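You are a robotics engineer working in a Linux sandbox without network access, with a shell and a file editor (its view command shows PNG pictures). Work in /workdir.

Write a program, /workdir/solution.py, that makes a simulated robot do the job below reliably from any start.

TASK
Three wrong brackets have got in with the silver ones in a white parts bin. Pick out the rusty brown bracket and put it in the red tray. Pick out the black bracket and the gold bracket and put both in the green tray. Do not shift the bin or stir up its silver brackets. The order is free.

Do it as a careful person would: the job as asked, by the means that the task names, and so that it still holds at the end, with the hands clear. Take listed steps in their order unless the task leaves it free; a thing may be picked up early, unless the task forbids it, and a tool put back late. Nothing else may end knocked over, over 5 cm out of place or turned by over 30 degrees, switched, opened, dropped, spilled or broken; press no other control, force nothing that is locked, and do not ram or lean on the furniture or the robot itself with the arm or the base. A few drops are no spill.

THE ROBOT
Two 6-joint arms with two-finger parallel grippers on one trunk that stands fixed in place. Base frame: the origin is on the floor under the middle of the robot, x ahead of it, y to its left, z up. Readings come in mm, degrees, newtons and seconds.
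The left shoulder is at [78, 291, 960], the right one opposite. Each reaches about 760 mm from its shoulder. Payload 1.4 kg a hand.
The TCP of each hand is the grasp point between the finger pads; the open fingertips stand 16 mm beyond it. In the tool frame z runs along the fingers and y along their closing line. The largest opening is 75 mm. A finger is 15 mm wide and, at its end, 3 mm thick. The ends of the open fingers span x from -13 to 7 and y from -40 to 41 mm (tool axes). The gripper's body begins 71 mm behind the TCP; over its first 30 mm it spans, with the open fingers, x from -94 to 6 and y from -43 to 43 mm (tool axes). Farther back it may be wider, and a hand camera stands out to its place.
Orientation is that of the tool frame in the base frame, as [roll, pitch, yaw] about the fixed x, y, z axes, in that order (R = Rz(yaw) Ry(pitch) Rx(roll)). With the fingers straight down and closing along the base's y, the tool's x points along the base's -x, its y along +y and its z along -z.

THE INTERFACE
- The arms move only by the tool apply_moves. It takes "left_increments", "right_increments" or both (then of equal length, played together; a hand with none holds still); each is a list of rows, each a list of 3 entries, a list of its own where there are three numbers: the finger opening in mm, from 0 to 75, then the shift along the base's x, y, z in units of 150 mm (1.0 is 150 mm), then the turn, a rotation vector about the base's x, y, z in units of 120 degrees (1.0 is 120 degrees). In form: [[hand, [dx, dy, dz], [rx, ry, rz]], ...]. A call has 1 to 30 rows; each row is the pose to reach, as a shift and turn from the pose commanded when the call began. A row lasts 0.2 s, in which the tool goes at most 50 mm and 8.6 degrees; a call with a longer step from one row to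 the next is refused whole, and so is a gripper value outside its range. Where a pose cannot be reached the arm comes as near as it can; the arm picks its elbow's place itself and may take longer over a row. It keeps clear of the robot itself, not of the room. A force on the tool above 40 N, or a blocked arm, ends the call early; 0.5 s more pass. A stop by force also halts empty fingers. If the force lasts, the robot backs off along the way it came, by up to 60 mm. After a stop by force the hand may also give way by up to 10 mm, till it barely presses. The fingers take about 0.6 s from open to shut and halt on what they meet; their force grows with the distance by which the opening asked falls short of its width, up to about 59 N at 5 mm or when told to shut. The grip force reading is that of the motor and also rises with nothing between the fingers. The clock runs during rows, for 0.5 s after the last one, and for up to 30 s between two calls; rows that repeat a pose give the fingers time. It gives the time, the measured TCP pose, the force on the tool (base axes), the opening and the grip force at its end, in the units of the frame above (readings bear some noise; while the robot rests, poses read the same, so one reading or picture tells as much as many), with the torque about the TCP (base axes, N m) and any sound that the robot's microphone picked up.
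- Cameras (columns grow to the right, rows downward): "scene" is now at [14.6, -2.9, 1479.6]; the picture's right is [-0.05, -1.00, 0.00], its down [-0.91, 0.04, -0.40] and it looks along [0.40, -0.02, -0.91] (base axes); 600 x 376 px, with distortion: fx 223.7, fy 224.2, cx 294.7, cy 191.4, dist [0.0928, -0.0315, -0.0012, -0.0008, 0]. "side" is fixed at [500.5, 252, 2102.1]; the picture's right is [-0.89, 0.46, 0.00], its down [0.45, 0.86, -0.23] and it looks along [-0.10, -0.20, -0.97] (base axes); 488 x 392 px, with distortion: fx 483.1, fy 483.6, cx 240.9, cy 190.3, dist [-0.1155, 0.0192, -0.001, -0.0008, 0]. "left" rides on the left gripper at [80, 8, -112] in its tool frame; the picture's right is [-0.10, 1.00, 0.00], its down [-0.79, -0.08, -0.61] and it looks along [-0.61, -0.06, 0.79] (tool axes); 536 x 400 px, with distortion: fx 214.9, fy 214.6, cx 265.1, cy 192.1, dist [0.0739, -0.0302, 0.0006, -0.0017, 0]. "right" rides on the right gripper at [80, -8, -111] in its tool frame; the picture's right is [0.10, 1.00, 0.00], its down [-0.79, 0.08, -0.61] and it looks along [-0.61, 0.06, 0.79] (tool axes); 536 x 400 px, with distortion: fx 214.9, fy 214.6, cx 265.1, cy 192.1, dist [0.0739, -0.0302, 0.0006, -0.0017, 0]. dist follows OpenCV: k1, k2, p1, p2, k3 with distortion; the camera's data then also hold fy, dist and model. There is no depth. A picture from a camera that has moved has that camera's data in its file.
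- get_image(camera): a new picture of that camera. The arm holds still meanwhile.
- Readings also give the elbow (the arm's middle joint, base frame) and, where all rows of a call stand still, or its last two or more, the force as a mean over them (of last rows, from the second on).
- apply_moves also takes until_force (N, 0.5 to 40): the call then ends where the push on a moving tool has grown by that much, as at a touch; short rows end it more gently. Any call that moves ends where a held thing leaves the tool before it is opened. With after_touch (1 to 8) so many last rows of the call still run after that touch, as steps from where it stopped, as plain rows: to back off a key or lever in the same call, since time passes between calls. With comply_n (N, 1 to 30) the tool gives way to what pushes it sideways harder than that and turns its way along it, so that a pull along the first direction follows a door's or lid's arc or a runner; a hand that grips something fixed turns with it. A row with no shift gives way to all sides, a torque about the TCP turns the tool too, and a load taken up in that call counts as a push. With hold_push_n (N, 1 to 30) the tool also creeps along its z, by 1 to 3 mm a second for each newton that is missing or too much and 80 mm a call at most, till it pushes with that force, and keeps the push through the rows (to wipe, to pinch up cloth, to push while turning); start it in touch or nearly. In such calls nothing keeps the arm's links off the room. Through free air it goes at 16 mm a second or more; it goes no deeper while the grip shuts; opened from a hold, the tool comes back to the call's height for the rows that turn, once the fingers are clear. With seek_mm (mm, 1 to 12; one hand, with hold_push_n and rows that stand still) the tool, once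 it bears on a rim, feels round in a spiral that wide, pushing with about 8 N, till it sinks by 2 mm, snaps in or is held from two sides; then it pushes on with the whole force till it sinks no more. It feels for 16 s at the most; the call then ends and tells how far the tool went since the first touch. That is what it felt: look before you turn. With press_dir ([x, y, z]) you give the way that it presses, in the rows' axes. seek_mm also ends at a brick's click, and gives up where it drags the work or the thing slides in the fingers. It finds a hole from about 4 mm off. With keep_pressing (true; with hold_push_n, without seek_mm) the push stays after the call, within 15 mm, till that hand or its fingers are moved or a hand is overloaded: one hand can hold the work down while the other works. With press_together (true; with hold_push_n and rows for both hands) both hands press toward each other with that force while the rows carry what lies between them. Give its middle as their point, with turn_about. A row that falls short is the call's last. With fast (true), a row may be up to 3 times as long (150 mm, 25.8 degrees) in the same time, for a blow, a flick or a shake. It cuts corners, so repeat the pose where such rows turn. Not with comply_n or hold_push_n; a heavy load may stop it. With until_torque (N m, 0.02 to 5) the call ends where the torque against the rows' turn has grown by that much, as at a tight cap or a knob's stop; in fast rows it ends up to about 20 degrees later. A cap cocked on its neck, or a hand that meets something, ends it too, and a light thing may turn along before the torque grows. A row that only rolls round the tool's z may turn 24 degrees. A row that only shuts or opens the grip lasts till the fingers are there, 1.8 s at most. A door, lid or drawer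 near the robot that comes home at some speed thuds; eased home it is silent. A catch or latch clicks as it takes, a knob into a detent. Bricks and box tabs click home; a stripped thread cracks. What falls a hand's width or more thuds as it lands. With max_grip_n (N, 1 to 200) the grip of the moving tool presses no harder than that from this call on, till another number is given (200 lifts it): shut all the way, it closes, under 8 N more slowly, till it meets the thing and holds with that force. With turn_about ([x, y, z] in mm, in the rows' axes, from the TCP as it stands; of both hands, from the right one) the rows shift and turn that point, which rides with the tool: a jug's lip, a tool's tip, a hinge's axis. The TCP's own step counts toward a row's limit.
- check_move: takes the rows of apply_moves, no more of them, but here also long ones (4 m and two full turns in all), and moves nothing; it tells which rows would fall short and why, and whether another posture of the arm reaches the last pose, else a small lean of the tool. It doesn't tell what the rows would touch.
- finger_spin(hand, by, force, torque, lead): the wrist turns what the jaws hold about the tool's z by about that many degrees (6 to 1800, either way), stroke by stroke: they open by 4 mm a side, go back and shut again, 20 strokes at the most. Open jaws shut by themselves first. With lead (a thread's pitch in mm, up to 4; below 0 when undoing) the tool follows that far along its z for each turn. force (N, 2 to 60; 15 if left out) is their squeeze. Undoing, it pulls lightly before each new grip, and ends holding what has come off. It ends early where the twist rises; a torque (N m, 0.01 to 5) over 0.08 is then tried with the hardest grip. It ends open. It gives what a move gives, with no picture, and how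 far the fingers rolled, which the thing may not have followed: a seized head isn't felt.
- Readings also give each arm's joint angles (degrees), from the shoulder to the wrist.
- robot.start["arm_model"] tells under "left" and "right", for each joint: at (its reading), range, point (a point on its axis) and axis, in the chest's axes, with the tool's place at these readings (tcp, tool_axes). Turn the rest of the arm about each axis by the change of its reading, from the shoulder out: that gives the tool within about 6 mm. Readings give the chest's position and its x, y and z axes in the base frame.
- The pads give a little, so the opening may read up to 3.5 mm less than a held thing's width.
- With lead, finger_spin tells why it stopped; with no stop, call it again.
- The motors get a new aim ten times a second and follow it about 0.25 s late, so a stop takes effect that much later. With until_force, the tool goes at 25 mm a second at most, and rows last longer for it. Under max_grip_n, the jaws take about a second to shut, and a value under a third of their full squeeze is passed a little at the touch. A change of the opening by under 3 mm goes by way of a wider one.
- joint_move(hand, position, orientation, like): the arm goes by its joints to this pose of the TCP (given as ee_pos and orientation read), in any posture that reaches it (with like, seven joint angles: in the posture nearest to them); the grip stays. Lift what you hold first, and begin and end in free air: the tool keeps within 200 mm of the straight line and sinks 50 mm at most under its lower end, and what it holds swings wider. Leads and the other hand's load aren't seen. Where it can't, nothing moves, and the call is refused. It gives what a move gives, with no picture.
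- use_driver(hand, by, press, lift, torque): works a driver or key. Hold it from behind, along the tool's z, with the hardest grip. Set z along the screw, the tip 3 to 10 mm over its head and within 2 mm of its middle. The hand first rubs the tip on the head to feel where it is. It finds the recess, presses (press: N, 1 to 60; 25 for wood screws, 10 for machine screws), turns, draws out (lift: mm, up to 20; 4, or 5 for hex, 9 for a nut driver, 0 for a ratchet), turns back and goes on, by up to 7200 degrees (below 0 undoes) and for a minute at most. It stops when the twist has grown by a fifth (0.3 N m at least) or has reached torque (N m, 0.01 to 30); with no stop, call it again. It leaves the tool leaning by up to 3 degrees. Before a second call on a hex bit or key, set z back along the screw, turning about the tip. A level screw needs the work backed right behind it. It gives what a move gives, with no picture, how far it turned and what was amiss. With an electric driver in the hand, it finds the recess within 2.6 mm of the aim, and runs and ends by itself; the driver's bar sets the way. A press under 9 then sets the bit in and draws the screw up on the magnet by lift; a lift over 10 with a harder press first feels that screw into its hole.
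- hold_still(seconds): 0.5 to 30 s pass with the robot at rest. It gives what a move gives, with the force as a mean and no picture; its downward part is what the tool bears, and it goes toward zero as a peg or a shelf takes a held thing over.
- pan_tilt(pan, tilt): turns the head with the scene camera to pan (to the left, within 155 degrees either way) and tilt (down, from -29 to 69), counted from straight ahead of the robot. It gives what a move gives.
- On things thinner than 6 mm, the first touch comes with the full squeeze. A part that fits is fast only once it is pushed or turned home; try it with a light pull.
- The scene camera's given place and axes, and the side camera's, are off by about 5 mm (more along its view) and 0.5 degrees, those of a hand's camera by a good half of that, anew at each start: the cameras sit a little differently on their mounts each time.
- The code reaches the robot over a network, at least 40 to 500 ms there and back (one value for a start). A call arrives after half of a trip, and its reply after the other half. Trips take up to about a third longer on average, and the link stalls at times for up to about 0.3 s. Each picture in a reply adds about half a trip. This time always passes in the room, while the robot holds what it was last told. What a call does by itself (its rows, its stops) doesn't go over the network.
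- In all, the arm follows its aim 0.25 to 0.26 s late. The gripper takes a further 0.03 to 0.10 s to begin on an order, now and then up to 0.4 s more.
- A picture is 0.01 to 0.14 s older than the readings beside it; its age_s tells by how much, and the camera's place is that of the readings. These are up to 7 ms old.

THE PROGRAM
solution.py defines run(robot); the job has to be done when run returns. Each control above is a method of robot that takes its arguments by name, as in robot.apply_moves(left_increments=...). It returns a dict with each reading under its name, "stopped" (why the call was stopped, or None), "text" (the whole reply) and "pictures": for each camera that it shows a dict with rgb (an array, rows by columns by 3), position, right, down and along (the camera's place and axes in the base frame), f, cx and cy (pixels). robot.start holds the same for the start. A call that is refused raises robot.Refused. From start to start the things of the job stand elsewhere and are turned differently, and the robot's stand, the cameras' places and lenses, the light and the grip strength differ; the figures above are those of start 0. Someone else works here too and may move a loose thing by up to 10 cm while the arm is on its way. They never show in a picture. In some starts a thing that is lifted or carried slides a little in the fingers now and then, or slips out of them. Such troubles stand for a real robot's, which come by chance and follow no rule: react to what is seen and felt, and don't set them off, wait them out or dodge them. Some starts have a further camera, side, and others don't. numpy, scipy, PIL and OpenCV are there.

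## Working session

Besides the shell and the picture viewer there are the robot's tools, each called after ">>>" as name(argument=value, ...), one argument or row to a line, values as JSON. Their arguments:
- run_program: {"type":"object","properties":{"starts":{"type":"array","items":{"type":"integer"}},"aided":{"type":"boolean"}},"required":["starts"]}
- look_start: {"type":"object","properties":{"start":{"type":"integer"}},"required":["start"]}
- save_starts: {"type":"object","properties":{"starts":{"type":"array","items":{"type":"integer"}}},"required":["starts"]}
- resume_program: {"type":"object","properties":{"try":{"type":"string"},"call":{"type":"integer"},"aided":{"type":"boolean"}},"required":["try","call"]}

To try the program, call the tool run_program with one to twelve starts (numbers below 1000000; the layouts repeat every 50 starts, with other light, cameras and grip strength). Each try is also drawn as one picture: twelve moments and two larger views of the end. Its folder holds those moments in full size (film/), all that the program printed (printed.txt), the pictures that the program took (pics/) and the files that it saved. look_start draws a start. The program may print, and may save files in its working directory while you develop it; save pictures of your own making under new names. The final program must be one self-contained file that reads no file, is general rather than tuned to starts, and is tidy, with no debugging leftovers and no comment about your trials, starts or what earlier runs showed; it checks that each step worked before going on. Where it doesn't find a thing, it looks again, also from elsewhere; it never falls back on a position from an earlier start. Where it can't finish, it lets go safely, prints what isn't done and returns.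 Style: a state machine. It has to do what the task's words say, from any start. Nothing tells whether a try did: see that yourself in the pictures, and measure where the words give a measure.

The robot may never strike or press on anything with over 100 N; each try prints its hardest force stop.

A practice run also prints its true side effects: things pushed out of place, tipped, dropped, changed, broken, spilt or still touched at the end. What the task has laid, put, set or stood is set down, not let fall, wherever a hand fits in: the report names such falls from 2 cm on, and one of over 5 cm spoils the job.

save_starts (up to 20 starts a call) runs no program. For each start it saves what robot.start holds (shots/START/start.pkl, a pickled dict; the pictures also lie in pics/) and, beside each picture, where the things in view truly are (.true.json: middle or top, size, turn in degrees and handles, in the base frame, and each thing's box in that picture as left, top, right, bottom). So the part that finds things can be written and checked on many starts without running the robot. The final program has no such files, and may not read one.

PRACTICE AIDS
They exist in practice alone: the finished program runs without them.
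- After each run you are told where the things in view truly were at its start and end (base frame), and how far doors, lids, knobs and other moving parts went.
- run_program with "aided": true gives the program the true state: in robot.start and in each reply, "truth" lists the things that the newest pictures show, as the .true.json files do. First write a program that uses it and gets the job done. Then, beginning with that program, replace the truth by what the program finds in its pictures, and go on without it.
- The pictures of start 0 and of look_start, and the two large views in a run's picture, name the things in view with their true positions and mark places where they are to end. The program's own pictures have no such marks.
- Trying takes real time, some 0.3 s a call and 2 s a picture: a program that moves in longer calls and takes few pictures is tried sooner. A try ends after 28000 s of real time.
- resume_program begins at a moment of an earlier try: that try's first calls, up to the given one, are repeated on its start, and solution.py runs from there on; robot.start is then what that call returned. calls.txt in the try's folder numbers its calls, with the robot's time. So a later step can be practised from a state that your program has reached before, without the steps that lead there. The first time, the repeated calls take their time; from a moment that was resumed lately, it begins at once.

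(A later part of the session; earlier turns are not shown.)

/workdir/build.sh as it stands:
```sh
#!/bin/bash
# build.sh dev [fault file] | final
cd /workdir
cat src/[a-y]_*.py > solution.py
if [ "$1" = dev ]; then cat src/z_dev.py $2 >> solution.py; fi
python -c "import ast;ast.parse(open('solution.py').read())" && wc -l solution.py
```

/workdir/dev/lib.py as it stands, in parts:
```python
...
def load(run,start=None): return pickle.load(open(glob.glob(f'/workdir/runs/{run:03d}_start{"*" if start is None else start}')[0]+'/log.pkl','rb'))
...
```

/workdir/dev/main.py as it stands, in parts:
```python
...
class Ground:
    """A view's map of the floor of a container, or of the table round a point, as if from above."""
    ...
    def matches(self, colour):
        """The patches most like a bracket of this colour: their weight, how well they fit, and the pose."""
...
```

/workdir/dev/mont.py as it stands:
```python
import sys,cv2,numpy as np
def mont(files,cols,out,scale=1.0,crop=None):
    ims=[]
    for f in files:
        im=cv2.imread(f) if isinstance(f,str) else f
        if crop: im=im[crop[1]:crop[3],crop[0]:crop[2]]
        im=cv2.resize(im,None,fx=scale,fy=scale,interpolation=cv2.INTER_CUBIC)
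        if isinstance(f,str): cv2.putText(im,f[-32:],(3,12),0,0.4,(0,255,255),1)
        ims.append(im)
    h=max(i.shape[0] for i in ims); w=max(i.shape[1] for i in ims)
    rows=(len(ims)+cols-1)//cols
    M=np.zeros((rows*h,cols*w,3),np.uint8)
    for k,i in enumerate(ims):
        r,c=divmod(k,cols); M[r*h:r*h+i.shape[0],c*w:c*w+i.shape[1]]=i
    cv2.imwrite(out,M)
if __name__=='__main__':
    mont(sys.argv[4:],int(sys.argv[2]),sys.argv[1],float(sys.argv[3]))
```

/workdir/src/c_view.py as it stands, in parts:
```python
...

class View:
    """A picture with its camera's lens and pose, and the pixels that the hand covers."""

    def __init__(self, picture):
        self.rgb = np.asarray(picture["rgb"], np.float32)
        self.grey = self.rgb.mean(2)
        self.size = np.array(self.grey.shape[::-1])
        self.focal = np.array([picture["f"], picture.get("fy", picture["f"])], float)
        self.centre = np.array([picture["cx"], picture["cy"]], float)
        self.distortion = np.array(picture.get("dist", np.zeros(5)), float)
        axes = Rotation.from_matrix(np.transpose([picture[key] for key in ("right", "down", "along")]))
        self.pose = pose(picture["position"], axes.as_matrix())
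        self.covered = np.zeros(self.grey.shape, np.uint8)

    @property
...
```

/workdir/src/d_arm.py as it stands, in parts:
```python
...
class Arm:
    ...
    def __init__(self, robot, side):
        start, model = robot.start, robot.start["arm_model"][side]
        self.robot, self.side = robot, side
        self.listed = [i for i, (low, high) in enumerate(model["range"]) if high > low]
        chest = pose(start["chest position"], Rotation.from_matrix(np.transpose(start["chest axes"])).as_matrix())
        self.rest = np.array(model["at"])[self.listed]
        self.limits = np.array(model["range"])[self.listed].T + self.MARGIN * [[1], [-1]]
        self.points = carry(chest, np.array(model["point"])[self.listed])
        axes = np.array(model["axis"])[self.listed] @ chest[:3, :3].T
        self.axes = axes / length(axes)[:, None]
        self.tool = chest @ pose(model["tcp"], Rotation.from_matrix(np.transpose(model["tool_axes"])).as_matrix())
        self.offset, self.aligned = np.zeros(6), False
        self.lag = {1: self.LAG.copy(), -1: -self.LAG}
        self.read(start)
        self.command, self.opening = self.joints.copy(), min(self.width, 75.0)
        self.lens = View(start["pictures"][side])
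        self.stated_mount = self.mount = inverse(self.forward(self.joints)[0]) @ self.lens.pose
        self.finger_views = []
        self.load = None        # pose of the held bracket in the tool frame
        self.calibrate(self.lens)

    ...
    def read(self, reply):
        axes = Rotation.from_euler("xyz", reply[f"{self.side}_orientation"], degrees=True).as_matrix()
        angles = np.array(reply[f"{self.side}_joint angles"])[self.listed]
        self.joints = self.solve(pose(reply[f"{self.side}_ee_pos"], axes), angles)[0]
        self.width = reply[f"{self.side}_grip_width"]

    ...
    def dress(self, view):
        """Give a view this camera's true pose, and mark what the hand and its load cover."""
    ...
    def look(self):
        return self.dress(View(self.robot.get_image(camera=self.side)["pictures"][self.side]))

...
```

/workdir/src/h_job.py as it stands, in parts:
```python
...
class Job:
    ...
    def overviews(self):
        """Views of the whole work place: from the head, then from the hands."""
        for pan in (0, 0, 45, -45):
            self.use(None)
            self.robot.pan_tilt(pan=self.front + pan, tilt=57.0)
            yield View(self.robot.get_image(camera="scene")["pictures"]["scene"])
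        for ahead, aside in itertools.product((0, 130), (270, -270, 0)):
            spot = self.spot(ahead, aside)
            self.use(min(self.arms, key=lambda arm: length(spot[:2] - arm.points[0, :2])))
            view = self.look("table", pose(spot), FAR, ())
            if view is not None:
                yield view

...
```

```bash
cd /workdir; cat src/f_bracket.py src/g_plan.py src/z_dev.py
```

```text
# ------------------------------------------------------------------------ finding the brackets

# A Z bracket about its middle: foot, web and raised tab, with x along it and y across it.
BRACKET = np.array([grid((-17, 0.75), (-7, 7), (-4.5, -3)), grid((-0.75, 0.75), (-7, 7), (-4.5, 4.5)),
                    grid((-0.75, 16.3), (-7, 7), (3, 4.5))])
BRACKET_POINTS = np.concatenate([grid((-17, -11, -5, 0), (-7, 0, 7), (-4.5,)),
                                 grid((0, 5, 11, 17), (-7, 0, 7), (4.5,))])
# The ways it can lie, and how readily each is believed: flat, tipped, and on either side.
LIES = ((np.eye(4), 1.0), (turn("y", 25), 0.94), (turn("x", 90), 0.85), (turn("x", -90), 0.85))
NEEDED_FIT = {("bin", "black"): 0.33, ("table", "black"): 0.57}     # more than elsewhere, as much is dark there
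CELL = 0.75     # size of a cell in a map of the ground


def lowest(frames, points):
    return carry(frames, points)[..., 2].min(-1)


class Ground:
    """A view's map of the floor of a container, or of the table round a point, as if from above."""

    def __init__(self, view, name, patch, places, radius=95):
        self.name, shape, frame = name, SHAPES.get(name), places.get(name, patch)
        self.level, self.origin, radius = (-shape.depth, np.eye(4), 50) if shape else (0.0, patch, radius)
        self.eye = carry(inverse(frame), [view.eye])[0]
        span = np.arange(-radius - 32, radius + 32, CELL)
        self.cells = np.stack([*np.meshgrid(span, span), np.full((len(span),) * 2, self.level + 4)], -1)
        pixels = view.project(self.cells, frame)
        self.seen, self.floor = view.sees(pixels), length(self.cells[..., :2]) < radius
        if shape:
            self.seen &= shape.shows(self.cells, self.eye, margin=1)
            self.floor = (np.abs(self.cells[..., :2]) < shape.floor).all(-1)
        else:
            for other, place in places.items():
                self.seen &= ~SHAPES[other].hides(carry(inverse(place) @ frame, self.cells),
                                                  carry(inverse(place), [view.eye])[0])
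        red, green, blue = np.moveaxis(np.log(np.maximum(sample(view.rgb, pixels), 0) + 6), -1, 0)
        self.tints = np.stack([red - green, blue - green, (red + green + blue) / 3])
        self.glare = np.clip((np.exp(red) - 230) / 25, 0, 1)

    def evidence(self, colour):
        """How much each cell looks like a bracket of this colour, from -1 to 1; 0 if it is hidden."""
        red, blue, light = self.tints
        if colour == "rusty":
            clues = [(red - 0.28) / 0.1, (-blue - 0.22) / 0.12, (2.2 * red + blue) / 0.2]
        elif colour == "gold":
            paled = blue - self.glare * (0.25 if self.name == "table" else 0.45)      # glare turns it white
            clues = [(-paled - 0.45) / 0.15, (red + 0.12) / 0.1, (-paled - 2.2 * red) / 0.2]
        else:
            redder, bluer, lighter = self.tints - np.median(self.tints[:, self.seen & self.floor], 1)[:, None, None]
            clues = [(0.3 - np.abs(red)) / 0.08, (blue + 0.45) / 0.1]
            if self.name == "bin":      # its floor is dark too, but greenish
                purpler = np.clip(cv2.GaussianBlur(redder + bluer, (0, 0), 1.5), -0.1, 0.1)
                clues.append((6 * purpler - lighter - 0.65) / 0.3)
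            elif self.name == "table":      # shadows are as dark, but not as narrow
                disc = cv2.getStructuringElement(cv2.MORPH_ELLIPSE, (37, 37))
                darker = cv2.morphologyEx(np.where(self.seen, light, 0), cv2.MORPH_BLACKHAT, disc)
                clues += [(darker - 0.55) / 0.25, (-lighter - 0.6) / 0.3, (0.3 - blue) / 0.08]
            else:
                greyer = np.minimum(redder * (1 if self.name == "green" else -1), 0.3)
                clues.append(12 * greyer - 4 * np.maximum(lighter, -0.5) - 2.8)
        return (np.clip(np.min(clues, 0), -1, 1) * self.seen).astype(np.float32)

    def silhouette(self, bracket, cell, half):
        """The cells that a bracket at this pose hides, in a square round one cell."""
        points = carry(bracket, BRACKET.reshape(-1, 3)) - self.eye
        middle = self.cells[cell] - self.eye
        corners = (points[:, :2] * middle[2] / points[:, 2:] - middle[:2]) / CELL + half
        mask = np.zeros((2 * (2 * half + 1),) * 2, np.uint8)
        for box in np.round((2 * corners + 0.5) * 16).astype(np.int32).reshape(3, 8, 2):
            cv2.fillConvexPoly(mask, cv2.convexHull(box), 1, shift=4)
        return cv2.resize(mask.astype(np.float32), (2 * half + 1,) * 2, interpolation=cv2.INTER_AREA)

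    def matches(self, colour):
        """The patches most like a bracket of this colour: their weight, how well they fit, and the pose."""
        half, slack = 29, 12
        evidence = self.evidence(colour)
        promise = cv2.GaussianBlur(evidence, (0, 0), 5) - cv2.GaussianBlur(np.maximum(evidence, 0), (0, 0), 25)
        promise[~(self.floor & self.seen)] = -2

        def match(cell, lie, yaw):
            bracket = turn("z", yaw) @ lie[0]
            bracket = pose((*self.cells[cell][:2], self.level - lowest(bracket, BRACKET_POINTS))) @ bracket
            mask = self.silhouette(bracket, cell, half)
            window = evidence[tuple(slice(i - half - slack, i + half + slack + 1) for i in cell)]
            _, total, _, (column, row) = cv2.minMaxLoc(cv2.matchTemplate(window, mask, cv2.TM_CCORR))
            inside = np.maximum(window[row:row + len(mask), column:column + len(mask)], 0)
            border = cv2.dilate(mask, np.ones((13, 13))) - cv2.dilate(mask, np.ones((5, 5)))
            fit = total / mask.sum() - (inside * border).sum() / border.sum()
            shift = pose(((column - slack) * CELL, (row - slack) * CELL, 0))
            return total * lie[1], fit * lie[1], self.origin @ shift @ bracket

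        for _ in range(3):
            cell = np.unravel_index(promise.argmax(), promise.shape)
            if promise[cell] < -0.3:
                return
            promise[length(self.cells - self.cells[cell]) < 16] = -2
            rough = sorted(itertools.product(LIES, range(0, 360, 12)), key=lambda guess: -match(cell, *guess)[0])
            yield max((match(cell, lie, yaw + step) for lie, yaw in rough[:4] for step in range(-6, 7, 2)),
                      key=lambda found: found[0])

    def find(self, colour, strictness=1.0):
        """The pose of the bracket of a colour, or None; in a container, it is given in the container's frame."""
        if np.count_nonzero(self.seen & self.floor) < 500:
            return None
        needed = strictness * NEEDED_FIT.get((self.name, colour), 0.25)
        found = [match for match in self.matches(colour) if match[1] > needed]
        return max(found, key=lambda match: match[0])[2] if found else None


def perch(*sightings):
    """The pose of a bracket that lies on others, from two eyes and where each put it on the floor; or None."""
    heights = np.arange(22)[:, None]
    first, second = (seen[:3, 3] + (eye - seen[:3, 3]) * heights / (eye[2] - seen[2, 3]) for eye, seen in sightings)
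    misses = length(first - second)
    return pose(second[misses.argmin()], sightings[0][1][:3, :3]) if misses.min() < 4 else None

# ------------------------------------------------------------------------------------ planning

CLEAR_Z = TABLE_Z + BIN.height + 24     # hands travel and look from above this level


def clearances(arm, tools, points, places):
    """How near the points of each tool pose come to a wall of the bin or a tray, or to the robot."""
    gaps = [SHAPES[name].wall_gap(carry(inverse(frame) @ tools, points)) for name, frame in places.items()]
    return np.min(gaps + [arm.body_gap(carry(tools, points))], (0, 2))


def nearest(tools, points, others):
    """How near the points of each tool pose come to some other points."""
    return length(carry(tools, points)[..., None, :] - others).min((-2, -1), initial=np.inf)


def plan_look(arm, name, frame, distances, earlier, places):
    """A tool pose from which the hand camera best shows a container or a patch of table, or None.

    Earlier camera places are shunned, so that a second look is a different one.
    """
    shape, middle, bearing = SHAPES.get(name), frame[:3, 3], arm.bearing(frame[:3, 3])
    tools = []
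    for lean, spin in grid(range(-10, 41, 10), range(-75, 76, 15)):
        camera = turn("z", bearing) @ turn("y", -lean) @ turn("z", spin) @ DOWN @ arm.mount
        for distance, above in grid(distances, np.radians((12, 19, 26))):
            aside = pose((0, distance * np.sin(above), -distance * np.cos(above)))
            tools.append(pose(middle, camera[:3, :3]) @ aside @ inverse(arm.mount))
    tools = np.array(tools)
    tools = tools[(lowest(tools, arm.extent()) > CLEAR_Z) & (clearances(arm, tools, arm.extent(), {}) > 12)]
    tools = tools[arm.reaches(tools)] if len(tools) else tools
    if not len(tools):
        return None
    cameras, lens = tools @ arm.mount, arm.dress(arm.lens)
    eyes = cameras[:, None, :3, 3]
    patch = grid(np.linspace(-1, 1, 7), np.linspace(-1, 1, 7), (1,))
    floor = carry(frame, patch * ((*shape.floor, 4 - shape.depth) if shape else (60, 60, 4)))
    edges = carry(frame, around(rectangle(shape.outer if shape else (70, 70), 0), 12)[0])

    def shown(points):
        crossing = points + (eyes - points) * ((PLATE[2] - points[:, 2]) / (eyes[..., 2] - points[:, 2]))[..., None]
        pixels = lens.pixels(carry(inverse(cameras), points))
        return lens.sees(pixels) & (np.abs(crossing[..., :2]) > PLATE[:2] + 10).any(-1)

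    visible = shown(floor)
    for other, place in places.items():
        local = carry(inverse(place), floor), carry(inverse(place), eyes)
        visible &= shape.shows(*local) if other == name else ~SHAPES[other].hides(*local)
    pixels, rays = lens.pixels(carry(inverse(cameras), edges)), eyes[:, 0] - middle
    framed = ((pixels > 35) & (pixels < lens.size - 35)).all(-1)
    swing = (np.degrees(np.arctan2(tools[:, 1, 1], tools[:, 0, 1])) - 90 - bearing + 180) % 360 - 180
    merit = visible.mean(1) + 2 * framed.mean(1) + 0.5 * shown(edges).mean(1)
    merit += 0.3 * rays[:, 2] / length(rays) - length(rays) / 1000 - np.abs(swing) / 700
    for eye in earlier:
        merit -= 0.5 * np.clip(1 - length(eyes[:, 0] - eye) / 90, 0, 1)
    return tools[merit.argmax()]


@dataclass
class Grip:
    """How to take a bracket: the tool's pose in its frame, and the fingers' opening."""
    relative: np.ndarray
    opening: float


def plan_grip(arm, bracket, places, others, openings, least_gap):
    """The best grip across a bracket's web that the arm reaches and that clears walls and others, or None."""
    bottom, direction = lowest(bracket, BRACKET_POINTS), heading(bracket[:3, 0])
    tip = np.array([(FINGER_FRONT + FINGER_BACK[1][-1]) / 2, 0, FINGER_TIP])
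    grips, tools, merits = [], [], []
    for opening in openings:
        fingers = finger_points(opening)
        between = tip + grid((0,), np.linspace(-opening / 2, opening / 2, 13), (0,))
        for flip, tilt, roll in grid((0, 180), range(-10, 46, 5), (0, -8, 8, -16, 16)):
            axes = turn("z", direction + flip) @ turn("x", roll) @ turn("y", -tilt) @ DOWN
            for along in (2, -1, 5):
                spot = carry(bracket, [[along, 0, 0]])[0] - axes[:3, :3] @ tip
                tool = pose((*spot[:2], bottom + 1.8 - lowest(axes, fingers)), axes[:3, :3])
                gap = clearances(arm, tool[None], np.concatenate([fingers, between, HAND_BODY]), places)[0]
                gap = min(gap, nearest(tool, fingers[fingers[:, 2] > 2], others) - 1)
                if gap >= least_gap:
                    cost = abs(tilt - 20) / 10 + abs(roll) / 2.5 + abs(along - 2) / 3 + (openings[0] - opening) / 4
                    grips.append(Grip(inverse(bracket) @ tool, opening))
                    tools.append(tool)
                    merits.append(2 * min(gap, 3) - cost)
    best = best_reached(arm, np.array(tools), np.array(merits))
    return None if best is None else grips[best]


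def plan_release(arm, grip, bracket, name, places, others, spots):
    """Tool pose, in the tray's frame, that sets the held bracket down at one of these spots, or None.

    The bracket's pose is the one it was picked up in: it is set down as nearly so as the arm can.
    It is taken to be longer than it is, as it may have slid in the fingers.
    """
    tray, load = places[name], inverse(grip.relative)
    held = pose(axes=(bracket @ grip.relative)[:3, :3])
    held = turn("z", 90 - heading(held[:3, 1])) @ held
    points = np.concatenate([hand_points(grip.opening), carry(load, BRACKET_POINTS)])
    tools, costs = [], []
    for spot in carry(tray, grid(spots, (0,), (-TRAY.depth,))):
        for yaw, lean in grid(range(-75, 76, 15), range(-20, 31, 5)):
            tool = turn("z", arm.bearing(spot) + yaw) @ turn("y", -lean) @ held
            position = spot - (tool @ load)[:3, 3]
            tools.append(pose((*position[:2], spot[2] + 3 - lowest(tool, points)), tool[:3, :3]))
            costs.append(abs(yaw) / 30 + abs(lean) / 3)
    tools = np.array(tools)
    gaps = clearances(arm, tools, np.concatenate([points, carry(load, BRACKET_POINTS * (1.3, 1, 1))]), places)
    merits = np.minimum(gaps, 9) + np.minimum(nearest(tools, points[points[:, 2] > -5], others), 7) - costs
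    best = best_reached(arm, tools, np.where(gaps > 2, merits, -np.inf))
    return None if best is None else inverse(tray) @ tools[best]


def best_reached(arm, tools, merits):
    """Index of the best tool pose that the arm can come down to, or None."""
    order = np.argsort(-merits)[:np.count_nonzero(merits > -np.inf)]
    for first in range(0, len(order), 60):
        batch = order[first:first + 60]
        reached = arm.reaches(tools[batch]) & arm.reaches(raised(tools[batch], 35))
        if reached.any():
            return batch[reached.argmax()]
    return None



# ================================================================= development harness
import pickle, traceback, time
np.set_printoptions(precision=1, suppress=True, linewidth=200, floatmode="fixed")
LOG, TRUTH, JOB = [], {}, []
OUT = open("trace.txt", "w")


def say(*a):
    print(*a, file=OUT, flush=True)


class Proxy:
    def __init__(self, robot):
        self.robot, self.start, self.Refused = robot, robot.start, robot.Refused
        LOG.append(dict(call="start", r=self.start)); self.note(self.start)

    def note(self, r):
        for t in r.get("truth") or []:
            if t["name"] != "steel bracket" and t["centre"][0] < 900: TRUTH[t["name"]] = t

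    def __getattr__(self, name):
        def call(**kw):
            if FAULT: kw = FAULT(self, name, kw) or kw
            try:
                r = getattr(self.robot, name)(**kw)
            except self.Refused as e:
                say("  !! refused", name, e); print("refused", name, e); raise
            LOG.append(dict(call=name, kw=kw, r=r)); self.note(r)
            if r.get("stopped") or any("reach" in k for k in r):
                say("  !!", len(LOG) - 1, name, r.get("stopped"), [(k, r[k]) for k in r if "reach" in k], r["text"][:1200] if r.get("stopped") else ""); print("!!", len(LOG) - 1, str(r.get("stopped"))[:90])
            for k in r:
                if "sound" in k: say("  sound", len(LOG) - 1, r[k])
            return r
        return call


STATES = []
def _wrap_state(name):
    f = getattr(Job, name)
    def g(self):
        clock = [e["r"]["clock"] for e in LOG if "clock" in e["r"]][-1]
        say(f"[{len(LOG)} t={clock}] {name} {self.bracket and self.bracket.colour} {self.arm and self.arm.side} w={self.arm and self.arm.width}")
        STATES.append(name)
        return f(self)
    setattr(Job, name, g)


for _n in ("survey", "choose", "scout", "locate", "approach", "confirm", "grasp", "deliver", "set_down", "put_back", "recover", "back_off", "give_up", "finish"):
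    _wrap_state(_n)

_measure = Job.measure
def _m(self, view, name):
    before = self.places.get(name)
    ok = _measure(self, view, name)
    LOG[-1].setdefault("seen", []).append(dict(name=name if name in SHAPES else None, ok=ok, side=self.arm.side, view_pose=view.pose.copy(), frame=self.places.get(name), covered=np.packbits(view.covered),
        mount=self.arm.mount, tool=self.arm.pose, offset=self.arm.offset.copy(), width=self.arm.width, colour=self.bracket.colour, load=self.arm.load, truth=dict(TRUTH), places=dict(self.places), before=before))
    if ok and before is not None:
        q = fit_container(view, name, self.places[name], 1, False)[1]
        LOG[-1]["seen"][-1]["q"] = q
        say(f"    {len(LOG)-1} {name} q={q:.2f} moved", difference(self.places[name], before)[[0, 1, 5]], "offset", self.arm.offset, "tool", self.arm.pose[:3, 3])
    elif not ok: say(f"    {len(LOG)-1} {name} NOT MEASURED")
    return ok
Job.measure = _m

_matches = Ground.matches
def _mt(self, colour):
    found = list(_matches(self, colour))
    say(f"      {colour} in {self.name}:", [(round(float(m[0])), round(float(m[1]), 2), m[2][:3, 3].round(1).tolist(), round(heading(m[2][:3, 0])), round(float(m[2][2, 2]), 1)) for m in found if m[1] > 0.05])
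    LOG[-1].setdefault("found", []).append((colour, self.name, found))
    return found
Ground.matches = _mt

_ground = Ground.__init__
def _g(self, view, name, patch, places, radius=95):
    LOG[-1]["ground"] = (name, places.get(name, patch), dict(places), radius)
    _ground(self, view, name, patch, places, radius)
Ground.__init__ = _g

_move = Arm.move
def _mv(self, *targets, **kw):
    _move(self, *targets, **kw)
    say(f"      {len(LOG)-1} move {self.side} to", targets[-1][:3, 3], "err", difference(self.pose, targets[-1]), "trail", (self.command - self.joints).round(2).tolist())
Arm.move = _mv

_steer = Job.steer
def _st(self, ground, goal, height, tol):
    ok = _steer(self, ground, goal, height, tol)
    say("    steer", ground, height, bool((ok < tol).all()), difference(self.arm.pose, raised(self.frame(ground) @ goal, height)))
    return ok
Job.steer = _st


def run(robot):
    try:
        job = Job(Proxy(robot)); JOB.append(job); job.run()
    except Exception:
        print(traceback.format_exc()[-900:]); say(traceback.format_exc())
    print(len(LOG), "calls;", {n: STATES.count(n) for n in ("survey", "approach", "grasp", "deliver", "put_back", "recover", "back_off") if STATES.count(n)})
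    pickle.dump(LOG, open("log.pkl", "wb"))


FAULT = None
```

```bash
cd /workdir; cat dev/lib.py dev/cast.py dev/gl.py dev/reach.py dev/evx.py dev/sum.py; cat dev/fault_block.py dev/fault_slip.py; ls dev runs
```

```text
import glob, os, sys, pickle, json
import numpy as np
np.set_printoptions(precision=2,suppress=True,linewidth=220,floatmode='fixed')
_src=''.join(open(f).read() for f in sorted(glob.glob('/workdir/src/[a-y]_*.py')))
open('/workdir/dev/main.py','w').write(_src)
sys.path.insert(0,'/workdir/dev')
from main import *
import main
from mont import mont
class Fake:
    def __init__(s,start): s.start=start
def shot(n): return pickle.load(open(f'/workdir/shots/{n}/start.pkl','rb'))
def load(run,start=None): return pickle.load(open(glob.glob(f'/workdir/runs/{run:03d}_start{"*" if start is None else start}')[0]+'/log.pkl','rb'))
def view_of(e,k=-1):
    v=View(list(e['r']['pictures'].values())[0])
    if e.get('seen'):
        s=e['seen'][k]; v.pose=s['view_pose']; v.covered=np.unpackbits(s['covered'])[:v.grey.size].reshape(v.grey.shape)
    return v
def draw(v,name=None,frame=None,scale=2,label='',gamma=1.0):
    im=cv2.resize((255*(v.rgb[...,::-1]/255)**gamma).astype(np.uint8),None,fx=scale,fy=scale,interpolation=cv2.INTER_CUBIC)
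    if name:
        P=(bin_outline if name=='bin' else tray_outline)(carry(inverse(frame),[v.eye])[0])[0]
        uv=v.project(P,frame)
        for u,s in zip(uv,v.sees(uv)): cv2.circle(im,tuple(((u+.5)*scale-.5).round().astype(int)),1,(255,0,255) if s else (255,255,0),-1)
    cv2.putText(im,label,(3,16),0,.6,(0,0,255),2)
    return im
from lib import *
from PIL import Image
rows=[]; files={}
seen=set()
for d in sorted(glob.glob('/workdir/shots/*'))+sorted(glob.glob('/workdir/runs/*_start*')):
    st=int(d.split('start')[-1]) if 'runs' in d else int(d.split('/')[-1])
    if st in seen: continue
    seen.add(st)
    for c in ('scene','left','right','side'):
        f=f'{d}/pics/000_{c}.png'
        if not os.path.exists(f): continue
        files[st,c]=f
        im=np.asarray(Image.open(f).convert('RGB'),np.float32); g=im.mean(2); m=(g>60)&(im.max(2)<250)
        l=np.log(im[m]+6); hp=g-cv2.GaussianBlur(g,(0,0),1); mp=cv2.GaussianBlur(g,(0,0),1)-cv2.GaussianBlur(g,(0,0),2.5)
        rows.append((st,c,np.median(l[:,0]-l[:,1]),np.median(l[:,2]-l[:,1]),np.median(g),np.percentile(g,90),(im.max(2)>=250).mean()*100,np.percentile(np.abs(hp),30),np.percentile(np.abs(hp),99)/np.percentile(np.abs(mp),99), np.percentile(g,2)))
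print(len(seen),'starts')
names='r-g b-g median p90 sat% noise sharp black'.split()
for c in ('scene','left','right','side'):
    R=[r for r in rows if r[1]==c]; a=np.array([r[2:] for r in R]); print(c,len(R))
    for k,n in enumerate(names):
        o=np.argsort(a[:,k]); print(f'  {n:7}',np.percentile(a[:,k],[5,50,95]),'low',[(R[i][0],round(float(a[i,k]),2)) for i in o[:3]],'high',[(R[i][0],round(float(a[i,k]),2)) for i in o[-3:]])
pickle.dump(files,open('files.pkl','wb'))
from lib import *
def grounds(runs):
    for run in runs:
        for d in sorted(glob.glob(f'/workdir/runs/{run:03d}_start*'),key=lambda p:int(p.split('start')[1])):
            st=int(d.split('start')[1]); L=pickle.load(open(d+'/log.pkl','rb'))
            for i,e in enumerate(L):
                if 'ground' in e: yield run,st,i,e
def ground(e):
    v=view_of(e); return v,Ground(v,*e["ground"])
def panel(e,colour,label):
    v,G=ground(e); px=v.project(G.cells,e['ground'][1])
    rgb=np.clip(sample(v.rgb,px),0,255); rgb=(255*(rgb/255)**.7).astype(np.uint8)[...,::-1]
    g=lambda x:cv2.cvtColor(np.clip(x*127+128,0,255).astype(np.uint8),cv2.COLOR_GRAY2BGR)
    s=np.s_[35:-35,30:-30]
    im=np.hstack([rgb[s],g(G.evidence(colour))[s]]); cv2.putText(im,label,(2,10),0,.4,(0,0,255),1); return im
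if __name__=='__main__':
    ims=[]
    for run,st,i,e in grounds([int(x) for x in sys.argv[2:]]):
        for c,g,f in e.get('found',[]):
            ok=[m for m in f if m[1]>.25]; fit=max(ok,key=lambda m:m[0])[1] if ok else max([m[1] for m in f]+[0])
            if fit<float(sys.argv[1]) and g!='table': ims.append(panel(e,c,f'{st}:{i} {c} {fit:.2f}'))
    print(len(ims)); mont(ims[:20],4,'/workdir/view/a.png',1.1)
from lib import *
NAMES={'white parts bin':'bin','reject tray':'red','pass tray':'green','black bracket':'black','rusty bracket':'rusty','yellow zinc bracket':'gold'}
def truth(n):
    T={}
    for c in ('left','right','scene','side'):
        f=f'/workdir/shots/{n}/pics/000_{c}.true.json'
        if os.path.exists(f):
            t=json.load(open(f))
            for x in (t if isinstance(t,list) else t['things']):
                if x['name'] in NAMES and x['centre'][0]<900: T[NAMES[x['name']]]=x
    return T
def world(n):
    T=truth(n); places={}
    for k in ('bin','red','green'):
        if k in T: places[k]=pose((*T[k]['centre'][:2],rim_level(k)))@turn('z',T[k]['yaw']+(90 if k=='bin' else 0))
    br={k:pose(T[k]['centre'])@turn('z',T[k]['yaw']) for k in ('rusty','gold','black') if k in T}
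    return places,br
if __name__=='__main__':
  for n in range(int(sys.argv[1]),int(sys.argv[2])):
    places,br=world(n); R=Fake(shot(n)); out=[]
    for side in ('left','right'):
        arm=Arm(R,side); arm.width=23
        s=''
        for k in places:
            for D in (NEAR,FAR):
                t=plan_look(arm,k,places[k],D,(),places)
                s+=f" {k[0]}{'-- ' if t is None else '%3d'%arm.posture(t,arm.rest)[2]}"
        s+=' |'
        for k,b in br.items():
            g=plan_grip(arm,b,places,np.zeros((0,3)),OPENINGS,0)
            r=g and DESTINATION[k] in places and plan_release(arm,g,b,DESTINATION[k],places,np.zeros((0,3)),(-21,21) if k!='rusty' else (0,))
            s+=f" {k[:2]}:{'--' if g is None else '%3d'%arm.posture(b@g.relative,arm.rest)[2]}/{'-- ' if r is None or r is False else '%3d'%arm.posture(places[DESTINATION[k]]@r,arm.rest)[2]}"
        out.append(s)
    print(f'{n:2}',' || '.join(out),flush=True)
from views import *
import time
V=pickle.load(open('cviews.pkl','rb'))
def evaluate(kind,gain,blur=0,step=3,verbose=False):
    r=np.random.default_rng(1); res=[]
    for o in [o for o in V if (o['e']['seen'][0]['name']=='bin')==(kind=='bin')][::step]+[o for o in V if o['first'] and (o['e']['seen'][0]['name']=='bin')==(kind=='bin')][::2]:
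        s=o['e']['seen'][0]; v=view_of(exposed(o['e'],gain,blur)); first=o['first'] and kind=='bin'
        err=r.normal(0,1,6)*([12,12,5,2,2,3] if o['first'] and first else [6,6,1,.5,.5,3] if o['first'] else [1.5,1.5,1,.4,.4,.5])
        f=measure_container(v,s['name'],s['frame']@twist(err),5.0 if first else 1.0,not o['first'])
        if f is None: res.append((o['first'],np.nan,np.nan,np.nan,np.nan)); 
        else:
            pt=np.array([[0,0,-22.]]); d=(carry(inverse(s['frame'])@f,pt)-pt)[0]; a=difference(f,s['frame'])[3:]
            res.append((o['first'],np.hypot(*d[:2]),abs(d[2]),np.hypot(*a[:2]),abs(a[2])))
        if verbose and not res[-1][1]<2: print('   ',o['id'],np.array(res[-1]))
    res=np.array(res,float)
    for first in (1,0):
        a=res[res[:,0]==first,1:]; ok=~np.isnan(a[:,0])
        print(kind,gain,blur,'first' if first else 'later',f'{ok.sum()}/{len(a)}',*( [n+str(np.percentile(a[ok,k],[50,90,100])) for k,n in enumerate(('xy','z','tilt','yaw'))] if ok.any() else []),flush=True)
if __name__=='__main__':
    for g in sys.argv[2:]: evaluate(sys.argv[1],float(g))
import sys,glob,re
import numpy as np
for run in sys.argv[1:]:
  for d in sorted(glob.glob(f'/workdir/runs/{int(run):03d}_start*'),key=lambda p:int(p.split('start')[1])):
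    T=open(d+'/trace.txt').read()
    q={n:[float(x) for x in re.findall(rf'\d+ {n} q=([\d.]+)',T)] for n in ('bin','red','green')}
    fits={}
    for c,g,l in re.findall(r'(\w+) in (\w+): (\[.*\])',T):
        l=eval(l); ok=[m for m in l if m[1]>.25]
        fits.setdefault(c[0]+g[0].upper(),[]).append(max(ok)[1] if ok else max([m[1] for m in l]+[0]))
    mv=[float(np.hypot(float(a),float(b))) for a,b in re.findall(r'moved \[\s*(-?[\d.]+)\s+(-?[\d.]+)',T)]
    print(d.split('/')[-1],'q',{k[0]:min(v) for k,v in q.items() if v},'fit',' '.join(f'{k}{min(v):.2f}' for k,v in fits.items()),'w',re.findall(r'(?:deliver|set_down) \w+ \w+ w=([\d.]+)',T),'maxmove',round(max(mv)),'NM',T.count('NOT MEAS'),'steerF',len(re.findall(r'steer \w+ [\d.]+ False',T)),'!!',T.count('!!'),'snd',T.count('sound'))

# Practice only: end some moves early, as a stop would, to exercise back_off and give_up.
import random
_rng = random.Random(0)
_DONE = set()
_RATE = [0.0]
def FAULT(proxy, name, kw):
    job = JOB[0] if JOB else None
    if not job or name != "apply_moves" or not job.arm: return
    if not _DONE:
        _rng.seed(int(proxy.start["left_ee_pos"][0] * 10 + proxy.start["right_ee_pos"][1] * 1000)); _DONE.add("seeded")
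        _RATE[0] = _rng.choice([0.06, 0.06, 0.3]); print("block rate", _RATE[0])
    (side, rows), = kw.items()
    if len(rows) < 6 or STATES[-1] in ("back_off", "give_up", "finish", "recover"): return
    if _RATE[0] > 0.1 and job.arm.load is None: return
    if _rng.random() > (_RATE[0] if _RATE[0] < 0.1 else 0.9): return
    k = _rng.randrange(1, len(rows) - 3)
    say("  FAULT block in", STATES[-1], "row", k, "of", len(rows))
    r = proxy.robot.apply_moves(**{side: rows[:k] + [rows[k - 1]]}); LOG.append(dict(call=name, kw=kw, r=r))
    arm = [a for a in job.arms if side.startswith(a.side)][0]; arm.read(r); arm.command = arm.joints.copy()
    raise Blocked

# Practice only: let the bracket go at a random moment of its first carry, to exercise the search.
import random
_rng = random.Random(0)
_DONE = set()
def FAULT(proxy, name, kw):
    job = JOB[0] if JOB else None
    if not job or name != "apply_moves" or not job.arm or job.arm.load is None or STATES[-1] != "deliver": return
    if not _DONE: _rng.seed(int(proxy.start["left_ee_pos"][0] * 10 + proxy.start["right_ee_pos"][1] * 1000)); _DONE.add("seeded")
    key = job.bracket.colour
    (side, rows), = kw.items()
    if key in _DONE: return
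    lifting = max(abs(rows[-1][1][0]), abs(rows[-1][1][1])) < 0.1
    if lifting and _rng.random() < 0.75: return
    _DONE.add(key)
    k = _rng.randrange(2, len(rows) - 2) if lifting else _rng.randrange(3, len(rows) - 4)
    say("  FAULT drop", key, "row", k, "of", len(rows), "lifting" if lifting else "")
    rows = rows[:k] + [[20.0] + rows[k - 1][1:]] * 3 + [[0.0] + rows[k - 1][1:]] * 3
    r = proxy.robot.apply_moves(**{side: rows}); LOG.append(dict(call=name, kw=kw, r=r))
    arm = job.arm; arm.read(r); arm.command = arm.solve(stepped(arm.forward(arm.command)[0], np.r_[np.array(rows[-1][1]) * 150, np.array(rows[-1][2]) * 120]), arm.joints)[0]
    raise Slipped
dev:
an1.py
an2.py
an3.py
an4.py
an5.py
an6.py
binviews.pkl
cast.py
cast2.py
cviews.pkl
data.py
drift.py
ds.pkl
err.pkl
err1.py
err2.py
err3.py
ev1.py
ev2.py
ev3.py
ev4.py
ev5.py
ev6.py
evx.py
evy.py
evz.py
fault_block.py
fault_move.py
fault_slip.py
files.pkl
fing.pkl
gl.py
gp.py
kin.py
lib.py
main.py
mkviews.py
mont.py
probe_head.py
reach.py
show.py
sum.py
t10.py
t11.py
t12.py
t13.py
t14.py
t15.py
t16.py
t17.py
t18.py
t19.py
t2.py
t20.py
t21.py
t22.py
t23.py
t3.py
t4.py
t5.py
t6.py
t7.py
t8.py
t9.py
tr.py
trail.pkl
trail.py
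truths.py
v0.py
views.py

runs:
004_start0
005_start0
006_start0
007_start0
008_start0
009_start0
009_start7
010_start1
010_start12
010_start15
010_start2
010_start3
010_start39
010_start5
010_start8
011_start2
011_start28
012_start10
012_start28
012_start37
012_start39
012_start44
012_start5
013_start11
013_start13
013_start14
013_start16
013_start17
013_start18
013_start19
013_start20
013_start4
013_start6
013_start7
013_start9
014_start21
014_start22
014_start23
014_start24
015_start71
015_start73
015_start75
015_start76
015_start77
015_start79
015_start80
015_start81
015_start82
015_start83
015_start84
015_start85
016_start21
016_start23
016_start24
016_start25
016_start26
016_start27
017_start29
017_start30
017_start31
017_start32
017_start33
017_start34
018_start24
018_start28
018_start35
018_start36
018_start38
018_start40
018_start41
018_start42
019_start78
019_start86
019_start88
019_start90
019_start91
019_start92
019_start93
019_start95
019_start96
019_start97
019_start98
019_start99
020_start21
020_start22
020_start23
020_start24
020_start25
020_start26
021_start28
021_start39
021_start43
021_start44
022_start28
022_start45
022_start46
022_start47
022_start48
022_start49
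023_start100
023_start101
023_start102
023_start103
023_start104
023_start105
023_start106
023_start107
023_start108
023_start109
023_start110
023_start111
024_start112
024_start113
024_start114
024_start115
024_start116
024_start117
024_start118
024_start119
024_start120
024_start128
024_start139
024_start147
025_start116
028_start210
028_start215
028_start233
029_start215
030_start215
031_start215
032_start105
032_start215
033_start215
```

```bash
cd /workdir; ./build.sh final; diff -q solution.py final_24.py.txt; cat dev/views.py dev/cast2.py dev/evy.py dev/evz.py | head -120
```

```text
1309 solution.py
from lib import *
def logged(runs,name):
    for run in runs:
        for d in sorted(glob.glob(f'/workdir/runs/{run:03d}_start*'),key=lambda p:int(p.split('start')[1])):
            st=int(d.split('start')[1]); L=pickle.load(open(d+'/log.pkl','rb'))
            for i,e in enumerate(L):
                for s in e.get('seen',[])[-1:]:
                    if s['name'] in name and s['ok']: yield run,st,i,e,s
rng=np.random.default_rng(0)
def exposed(e,gain,blur=0):
    p=dict(list(e['r']['pictures'].values())[0]); im=np.asarray(p['rgb'],np.float32)
    if blur: im=cv2.GaussianBlur(im,(0,0),blur)
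    im=np.clip(im*gain,0,254)
    if np.any(np.asarray(gain)!=1): im=im+rng.normal(0,1.2,im.shape)
    p['rgb']=np.clip(im,0,255).round().astype(np.uint8)
    return dict(e,r=dict(e['r'],pictures={'x':p}))
if __name__=='__main__':
    ims=[]
    for run,st,i,e,s in logged([23],('bin',)):
        if st==110 and s['side']=='right' or st==103 and s['side']=='left':
            v=view_of(exposed(e,2.4)); im=draw(v,None,None,1,f'{st}:{i}',gamma=1.5)
            for u in v.project(around(rectangle(BIN.floor,-BIN.depth),5)[0],s['frame']): cv2.circle(im,tuple(u.round().astype(int)),1,(255,0,255),-1)
            ims.append(im)
    print(len(ims)); mont(ims[:12],4,'/workdir/view/a.png',0.9)
from lib import *
def stats(im):
    im=np.asarray(im,np.float32); g=im.mean(2); m=(g>60)&(im.max(2)<250); l=np.log(im[m]+6)
    return np.median(l[:,0]-l[:,1]),np.median(l[:,2]-l[:,1]),np.median(g),(im.min(2)>=250).mean()*100
for run,st in [(25,116),(28,210),(28,215),(28,233),(23,105),(23,108),(23,110)]:
    L=load(run,st); per={}
    for i,e in enumerate(L):
        for c,p in (e['r'].get('pictures') or {}).items(): per.setdefault(c,[]).append((i,*stats(p['rgb'])))
    print(run,st)
    for c,a in per.items():
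        a=np.array(a)
        if len(a)>1: print('  ',c,len(a),'start',a[0,1:],'later p10/50/90 rg',np.percentile(a[1:,1],[0,10,50,90,100]),'bg',np.percentile(a[1:,2],[0,10,50,90,100]),'med',np.percentile(a[1:,3],[10,50,90]),'sat',np.percentile(a[1:,4],[10,50,90]))
from evx import *
K=float(sys.argv[1]); T=float(sys.argv[2])
_i=View.__init__
def init(self,p):
    _i(self,p)
    self.rgb=self.rgb+np.clip((self.rgb-T)/(250-T),0,1)**2*K*self.blank.mean(); self.grey=self.rgb.mean(2)
View.__init__=init
print(K,T)
evaluate('bin',2.4,step=8); evaluate('tray',2.4,step=8)
from evx import *
gain=float(sys.argv[1]); flip=len(sys.argv)>2
for kind in ('near','close'):
  r=np.random.default_rng(1); res=[]
  sel=[o for o in V if o['e']['seen'][0]['name']=='bin' and not o['first'] and (('ground' in o['e'] and o['e']['ground'][3]==95)==(kind=='near'))]
  for o in sel[::max(1,len(sel)//36)]:
    s=o['e']['seen'][0]; v=view_of(exposed(o['e'],gain)); err=r.normal(0,1,6)*([4,4,3,1,1,1] if kind=='near' else [2,2,1,.5,.5,.5])
    if not flip: v.covered|=cv2.erode(v.grey,np.ones((5,5)))>243
    f=measure_container(v,'bin',s['frame']@twist(err)@turn('z',90*flip),1.0,True); pt=np.array([[0,0,-22.]])
    res.append((np.nan,np.nan) if f is None else (length((carry(inverse(s['frame'])@f,pt)-pt)[0]),abs(f[:3,0]@s['frame'][:3,1])>.7))
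  res,fl=np.array(res,float).T; print(gain,kind,len(res),'none',np.isnan(res).sum(),'flipped',np.nansum(fl),'<2',(res<2).sum(),'2-4',((res>=2)&(res<4)).sum(),'>4',res[res>=4],flush=True)
```

>>> run_program(
  starts=[121],
)

```text
start 121: the program ran to its end; ended at 192 s after 84 calls; force stops 0; side effects: none; picture: runs/034_start121/film.png
truly, at the start (base frame, mm): black bracket middle [426.0, 20.0, 824.0], turned 0.0 degrees; pass tray middle [359.0, 172.0, 794.0], turned -30.0 degrees; yellow zinc bracket middle [426.0, -7.0, 824.0], turned 0.0 degrees; rusty bracket middle [426.0, 47.0, 824.0], turned 0.0 degrees; reject tray middle [432.0, -196.0, 794.0], turned -37.0 degrees; steel bracket middle [474.0, 57.0, 824.0], turned -179.0 degrees; white parts bin middle [450.0, 20.0, 813.0], turned -90.0 degrees; steel bracket middle [478.0, 41.0, 824.0], turned 177.0 degrees; steel bracket middle [467.0, 12.0, 824.0], turned 117.0 degrees; steel bracket middle [475.0, 12.0, 827.0], turned 165.0 degrees; steel bracket middle [472.0, 1.0, 829.0], turned 153.0 degrees; steel bracket middle [474.0, -19.0, 826.0], turned -13.0 degrees; steel bracket middle [473.0, -2.0, 829.0], turned 153.0 degrees; steel bracket middle [485.0, 26.0, 826.0], turned -93.0 degrees; steel bracket middle [477.0, -18.0, 824.0], turned -11.0 degrees; steel bracket middle [492.0, 3.0, 831.0], turned 85.0 degrees
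truly, at the end (base frame, mm): black bracket middle [341.0, 182.0, 788.0], turned -26.0 degrees; pass tray middle [359.0, 172.0, 794.0], turned -30.0 degrees; yellow zinc bracket middle [378.0, 163.0, 788.0], turned 52.0 degrees; rusty bracket middle [431.0, -195.0, 788.0], turned 14.0 degrees; reject tray middle [432.0, -196.0, 794.0], turned -37.0 degrees; steel bracket middle [474.0, 57.0, 824.0], turned -179.0 degrees; steel bracket middle [621.0, 340.0, 783.0], turned 8.0 degrees; steel bracket middle [478.0, 41.0, 824.0], turned 177.0 degrees; steel bracket middle [621.0, 274.0, 784.0], turned -26.0 degrees; white parts bin middle [450.0, 20.0, 813.0], turned -90.0 degrees; steel bracket middle [485.0, 26.0, 826.0], turned -93.0 degrees; steel bracket middle [474.0, -19.0, 826.0], turned -13.0 degrees; steel bracket middle [467.0, 12.0, 824.0], turned 118.0 degrees; steel bracket middle [477.0, -18.0, 824.0], turned -11.0 degrees; steel bracket middle [475.0, 12.0, 827.0], turned 165.0 degrees; pocket tray middle [632.0, 480.0, 784.0], turned -90.0 degrees
truly, parts that move: lamp button slides from 0 (shut) to 2 (open) mm: -0 at the start, -0 to -0 on the way, -0 at the end
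```

```bash
cd /workdir/dev; export OMP_NUM_THREADS=1 OPENBLAS_NUM_THREADS=1; python cast.py 2>&1 | grep -v -E "noise|sharp|black|p90"; cat > cast3.py <<'E'
from lib import *
from PIL import Image
files=pickle.load(open('files.pkl','rb'))
def est(f,mode):
    rgb=np.asarray(Image.open(f).convert('RGB'),np.float32).reshape(-1,3); g=rgb.mean(1); ok=rgb.max(1)<250
    if mode==0: m=ok&(g>60)
    else: m=ok&(g>np.median(g[ok]))
    l=np.log(rgb[m]+6); return np.median(l-l[:,1:2],0)[[0,2]], m.mean()
for c in ('scene','left','right'):
    S=sorted(s for s,k in files if k==c)
    a=np.array([est(files[s,c],0)[0] for s in S]); b=np.array([est(files[s,c],1)[0] for s in S]); n=np.array([est(files[s,c],0)[1] for s in S])
    print(c,len(S),'med',np.median(a,0),np.median(b,0),'sd',a.std(0),b.std(0),'diff sd',(a-b).std(0),'max',np.abs(a-b).max(0),[S[i] for i in np.abs(a-b).argmax(0)],'min share',n.min())
    if c=='right':
        for s in (116,210,215): print(s,a[S.index(s)],b[S.index(s)])
    globals()[c]=dict(zip(S,a))
S=sorted(set(scene)&set(left)&set(right))
for k in (0,1): print(np.corrcoef([[d[s][k] for s in S] for d in (scene,left,right)]))
E
python cast3.py
```

```text
149 starts
scene 149
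  r-g     [-0.08 -0.03  0.01] low [(27, -0.2), (16, -0.11), (121, -0.11)] high [(42, 0.03), (110, 0.04), (44, 0.04)]
  b-g     [-0.01  0.05  0.10] low [(110, -0.03), (37, -0.03), (32, -0.03)] high [(2, 0.12), (27, 0.13), (202, 0.15)]
  median  [ 80.00  91.67 115.13] low [(46, 66.0), (229, 75.67), (110, 77.33)] high [(53, 122.0), (79, 125.33), (100, 127.0)]
  sat%    [0.00 1.44 6.71] low [(0, 0.0), (214, 0.0), (230, 0.0)] high [(11, 7.97), (9, 7.99), (75, 10.35)]
left 149
  r-g     [-0.07 -0.02  0.03] low [(227, -0.09), (221, -0.09), (114, -0.09)] high [(110, 0.05), (37, 0.06), (97, 0.06)]
  b-g     [-0.02  0.03  0.09] low [(37, -0.06), (212, -0.06), (39, -0.05)] high [(105, 0.1), (221, 0.1), (16, 0.11)]
  median  [ 67.33  85.33 103.87] low [(10, 53.33), (218, 59.67), (75, 62.33)] high [(109, 110.33), (11, 117.33), (233, 130.33)]
  sat%    [0.00 0.42 3.05] low [(1, 0.0), (10, 0.0), (207, 0.0)] high [(228, 9.45), (233, 10.3), (11, 12.43)]
right 149
  r-g     [-0.09 -0.04  0.01] low [(116, -0.32), (1, -0.12), (119, -0.11)] high [(2, 0.01), (106, 0.04), (215, 0.1)]
  b-g     [0.00 0.04 0.10] low [(30, -0.06), (215, -0.03), (31, -0.02)] high [(128, 0.11), (221, 0.12), (116, 0.21)]
  median  [ 65.67  86.33 112.20] low [(114, 57.67), (95, 61.33), (147, 62.33)] high [(88, 131.33), (238, 140.33), (210, 203.0)]
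  sat%    [0.00 0.08 1.65] low [(11, 0.0), (15, 0.0), (14, 0.0)] high [(79, 2.3), (238, 2.37), (210, 41.43)]
side 149
  r-g     [-0.07 -0.02  0.03] low [(77, -0.1), (58, -0.09), (79, -0.09)] high [(200, 0.04), (23, 0.04), (239, 0.06)]
  b-g     [-0.03  0.02  0.09] low [(215, -0.06), (43, -0.05), (6, -0.04)] high [(235, 0.1), (18, 0.11), (76, 0.15)]
  median  [ 76.07  99.33 117.53] low [(9, 61.33), (37, 63.33), (98, 65.67)] high [(31, 124.33), (3, 129.0), (2, 134.33)]
  sat%    [0.00 0.58 7.58] low [(1, 0.0), (10, 0.0), (15, 0.0)] high [(103, 11.02), (2, 14.99), (238, 16.63)]
scene 149 med [-0.03  0.05] [-0.02  0.03] sd [0.03 0.04] [0.03 0.04] diff sd [0.01 0.01] max [0.03 0.05] [28, 47] min share 0.5661303191489362
left 149 med [-0.02  0.03] [-0.01  0.02] sd [0.03 0.03] [0.03 0.03] diff sd [0.00 0.01] max [0.02 0.05] [78, 78] min share 0.46555037313432834
right 149 med [-0.04  0.04] [-0.04  0.04] sd [0.04 0.03] [0.04 0.03] diff sd [0.00 0.00] max [0.01 0.01] [104, 218] min share 0.4875373134328358
116 [-0.32  0.21] [-0.32  0.20]
210 [-0.04  0.08] [-0.04  0.07]
215 [ 0.10 -0.03] [ 0.10 -0.03]
[[1.00 0.38 0.13]
 [0.38 1.00 0.30]
 [0.13 0.30 1.00]]
[[1.00 0.60 0.45]
 [0.60 1.00 0.54]
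 [0.45 0.54 1.00]]
```

```bash
cd /workdir; python - <<'E'
import re
def sub(path, old, new, count=1):
    s=open(path).read(); assert s.count(old)==count, (path, old, s.count(old)); open(path,'w').write(s.replace(old,new))
sub('src/c_view.py','''class View:
    """A picture with its camera's lens and pose, and the pixels that the hand covers."""

    def __init__(self, picture):
        self.rgb = np.asarray(picture["rgb"], np.float32)
        self.grey = self.rgb.mean(2)
''','''ROOM_TINT = np.array([-0.025, 0, 0.03])     # the room is nearly grey: its red, green and blue over its green, as logs


def colour_gains(picture):
    """Factors for red, green and blue that take the colour cast out of a picture of the room."""
    rgb = np.asarray(picture["rgb"], np.float32)[::3, ::3].reshape(-1, 3)
    rgb = rgb[rgb.max(1) <= max(250, np.median(rgb.max(1)))]
    lit = np.log1p(rgb[rgb.mean(1) >= np.median(rgb.mean(1))])
    cast = np.median(lit - lit[:, 1:2], 0) - ROOM_TINT
    return np.exp(cast.max() - cast).astype(np.float32)


def take_view(robot, camera):
    return View(robot.get_image(camera=camera)["pictures"][camera], robot.start["pictures"][camera])


class View:
    """A picture with its camera's lens and pose, and the pixels that the hand covers.

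    Its colours are balanced by an overview that the same camera has taken.
    """

    def __init__(self, picture, overview):
        rgb = np.asarray(picture["rgb"], np.float32)
        self.rgb, self.grey = np.minimum(rgb * colour_gains(overview), 255), rgb.mean(2)
        self.blank = cv2.erode(self.grey, np.ones((5, 5))) > 243        # washed out by too much light
''')
sub('src/d_arm.py','View(start["pictures"][side])','View(start["pictures"][side], start["pictures"][side])')
sub('src/d_arm.py','self.dress(View(self.robot.get_image(camera=self.side)["pictures"][self.side]))','self.dress(take_view(self.robot, self.side))')
sub('src/h_job.py','yield View(self.robot.get_image(camera="scene")["pictures"]["scene"])','yield take_view(self.robot, "scene")')
sub('dev/lib.py','''def view_of(e,k=-1):
    v=View(list(e['r']['pictures'].values())[0])''','''NEUTRAL=dict(rgb=np.tile(np.exp(ROOM_TINT)*120,(6,6,1)))
def view_of(e,k=-1,overview=NEUTRAL):
    v=View(list(e['r']['pictures'].values())[0],overview)''')
E
cd dev; cat > wb.py <<'E'
from lib import *
import time
out=[]
for run in map(int,sys.argv[2:]):
    for d in sorted(glob.glob(f'/workdir/runs/{run:03d}_start*'),key=lambda p:int(p.split('start')[1])):
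        st=int(d.split('start')[1]); L=pickle.load(open(d+'/log.pkl','rb'))
        for i,e in enumerate(L):
            if 'ground' not in e or len(e['ground'])!=4: continue
            cam=list(e['r']['pictures'])[0]
            G=[Ground(view_of(e,overview=o),*e['ground']) for o in (NEUTRAL,L[0]['r']['pictures'][cam])]
            if np.count_nonzero(G[0].seen&G[0].floor)<500: continue
            for c in ('rusty','gold','black'):
                out.append(dict(id=(run,st,i),c=c,g=e['ground'][0],r=e['ground'][3],asked=c in [f[0] for f in e.get('found',[])],m=[list(g.matches(c)) for g in G]))
        pickle.dump(out,open(f'wb{sys.argv[1]}.pkl','wb'))
E
export OMP_NUM_THREADS=1 OPENBLAS_NUM_THREADS=1
(timeout 560 python wb.py a 25 28 23 22 > wba.txt 2>&1 &) ; time timeout 560 python wb.py b 19 18 17 20 21; cat wba.txt
```

```text
real	9m20.016s
user	8m58.663s
sys	0m6.758s
```

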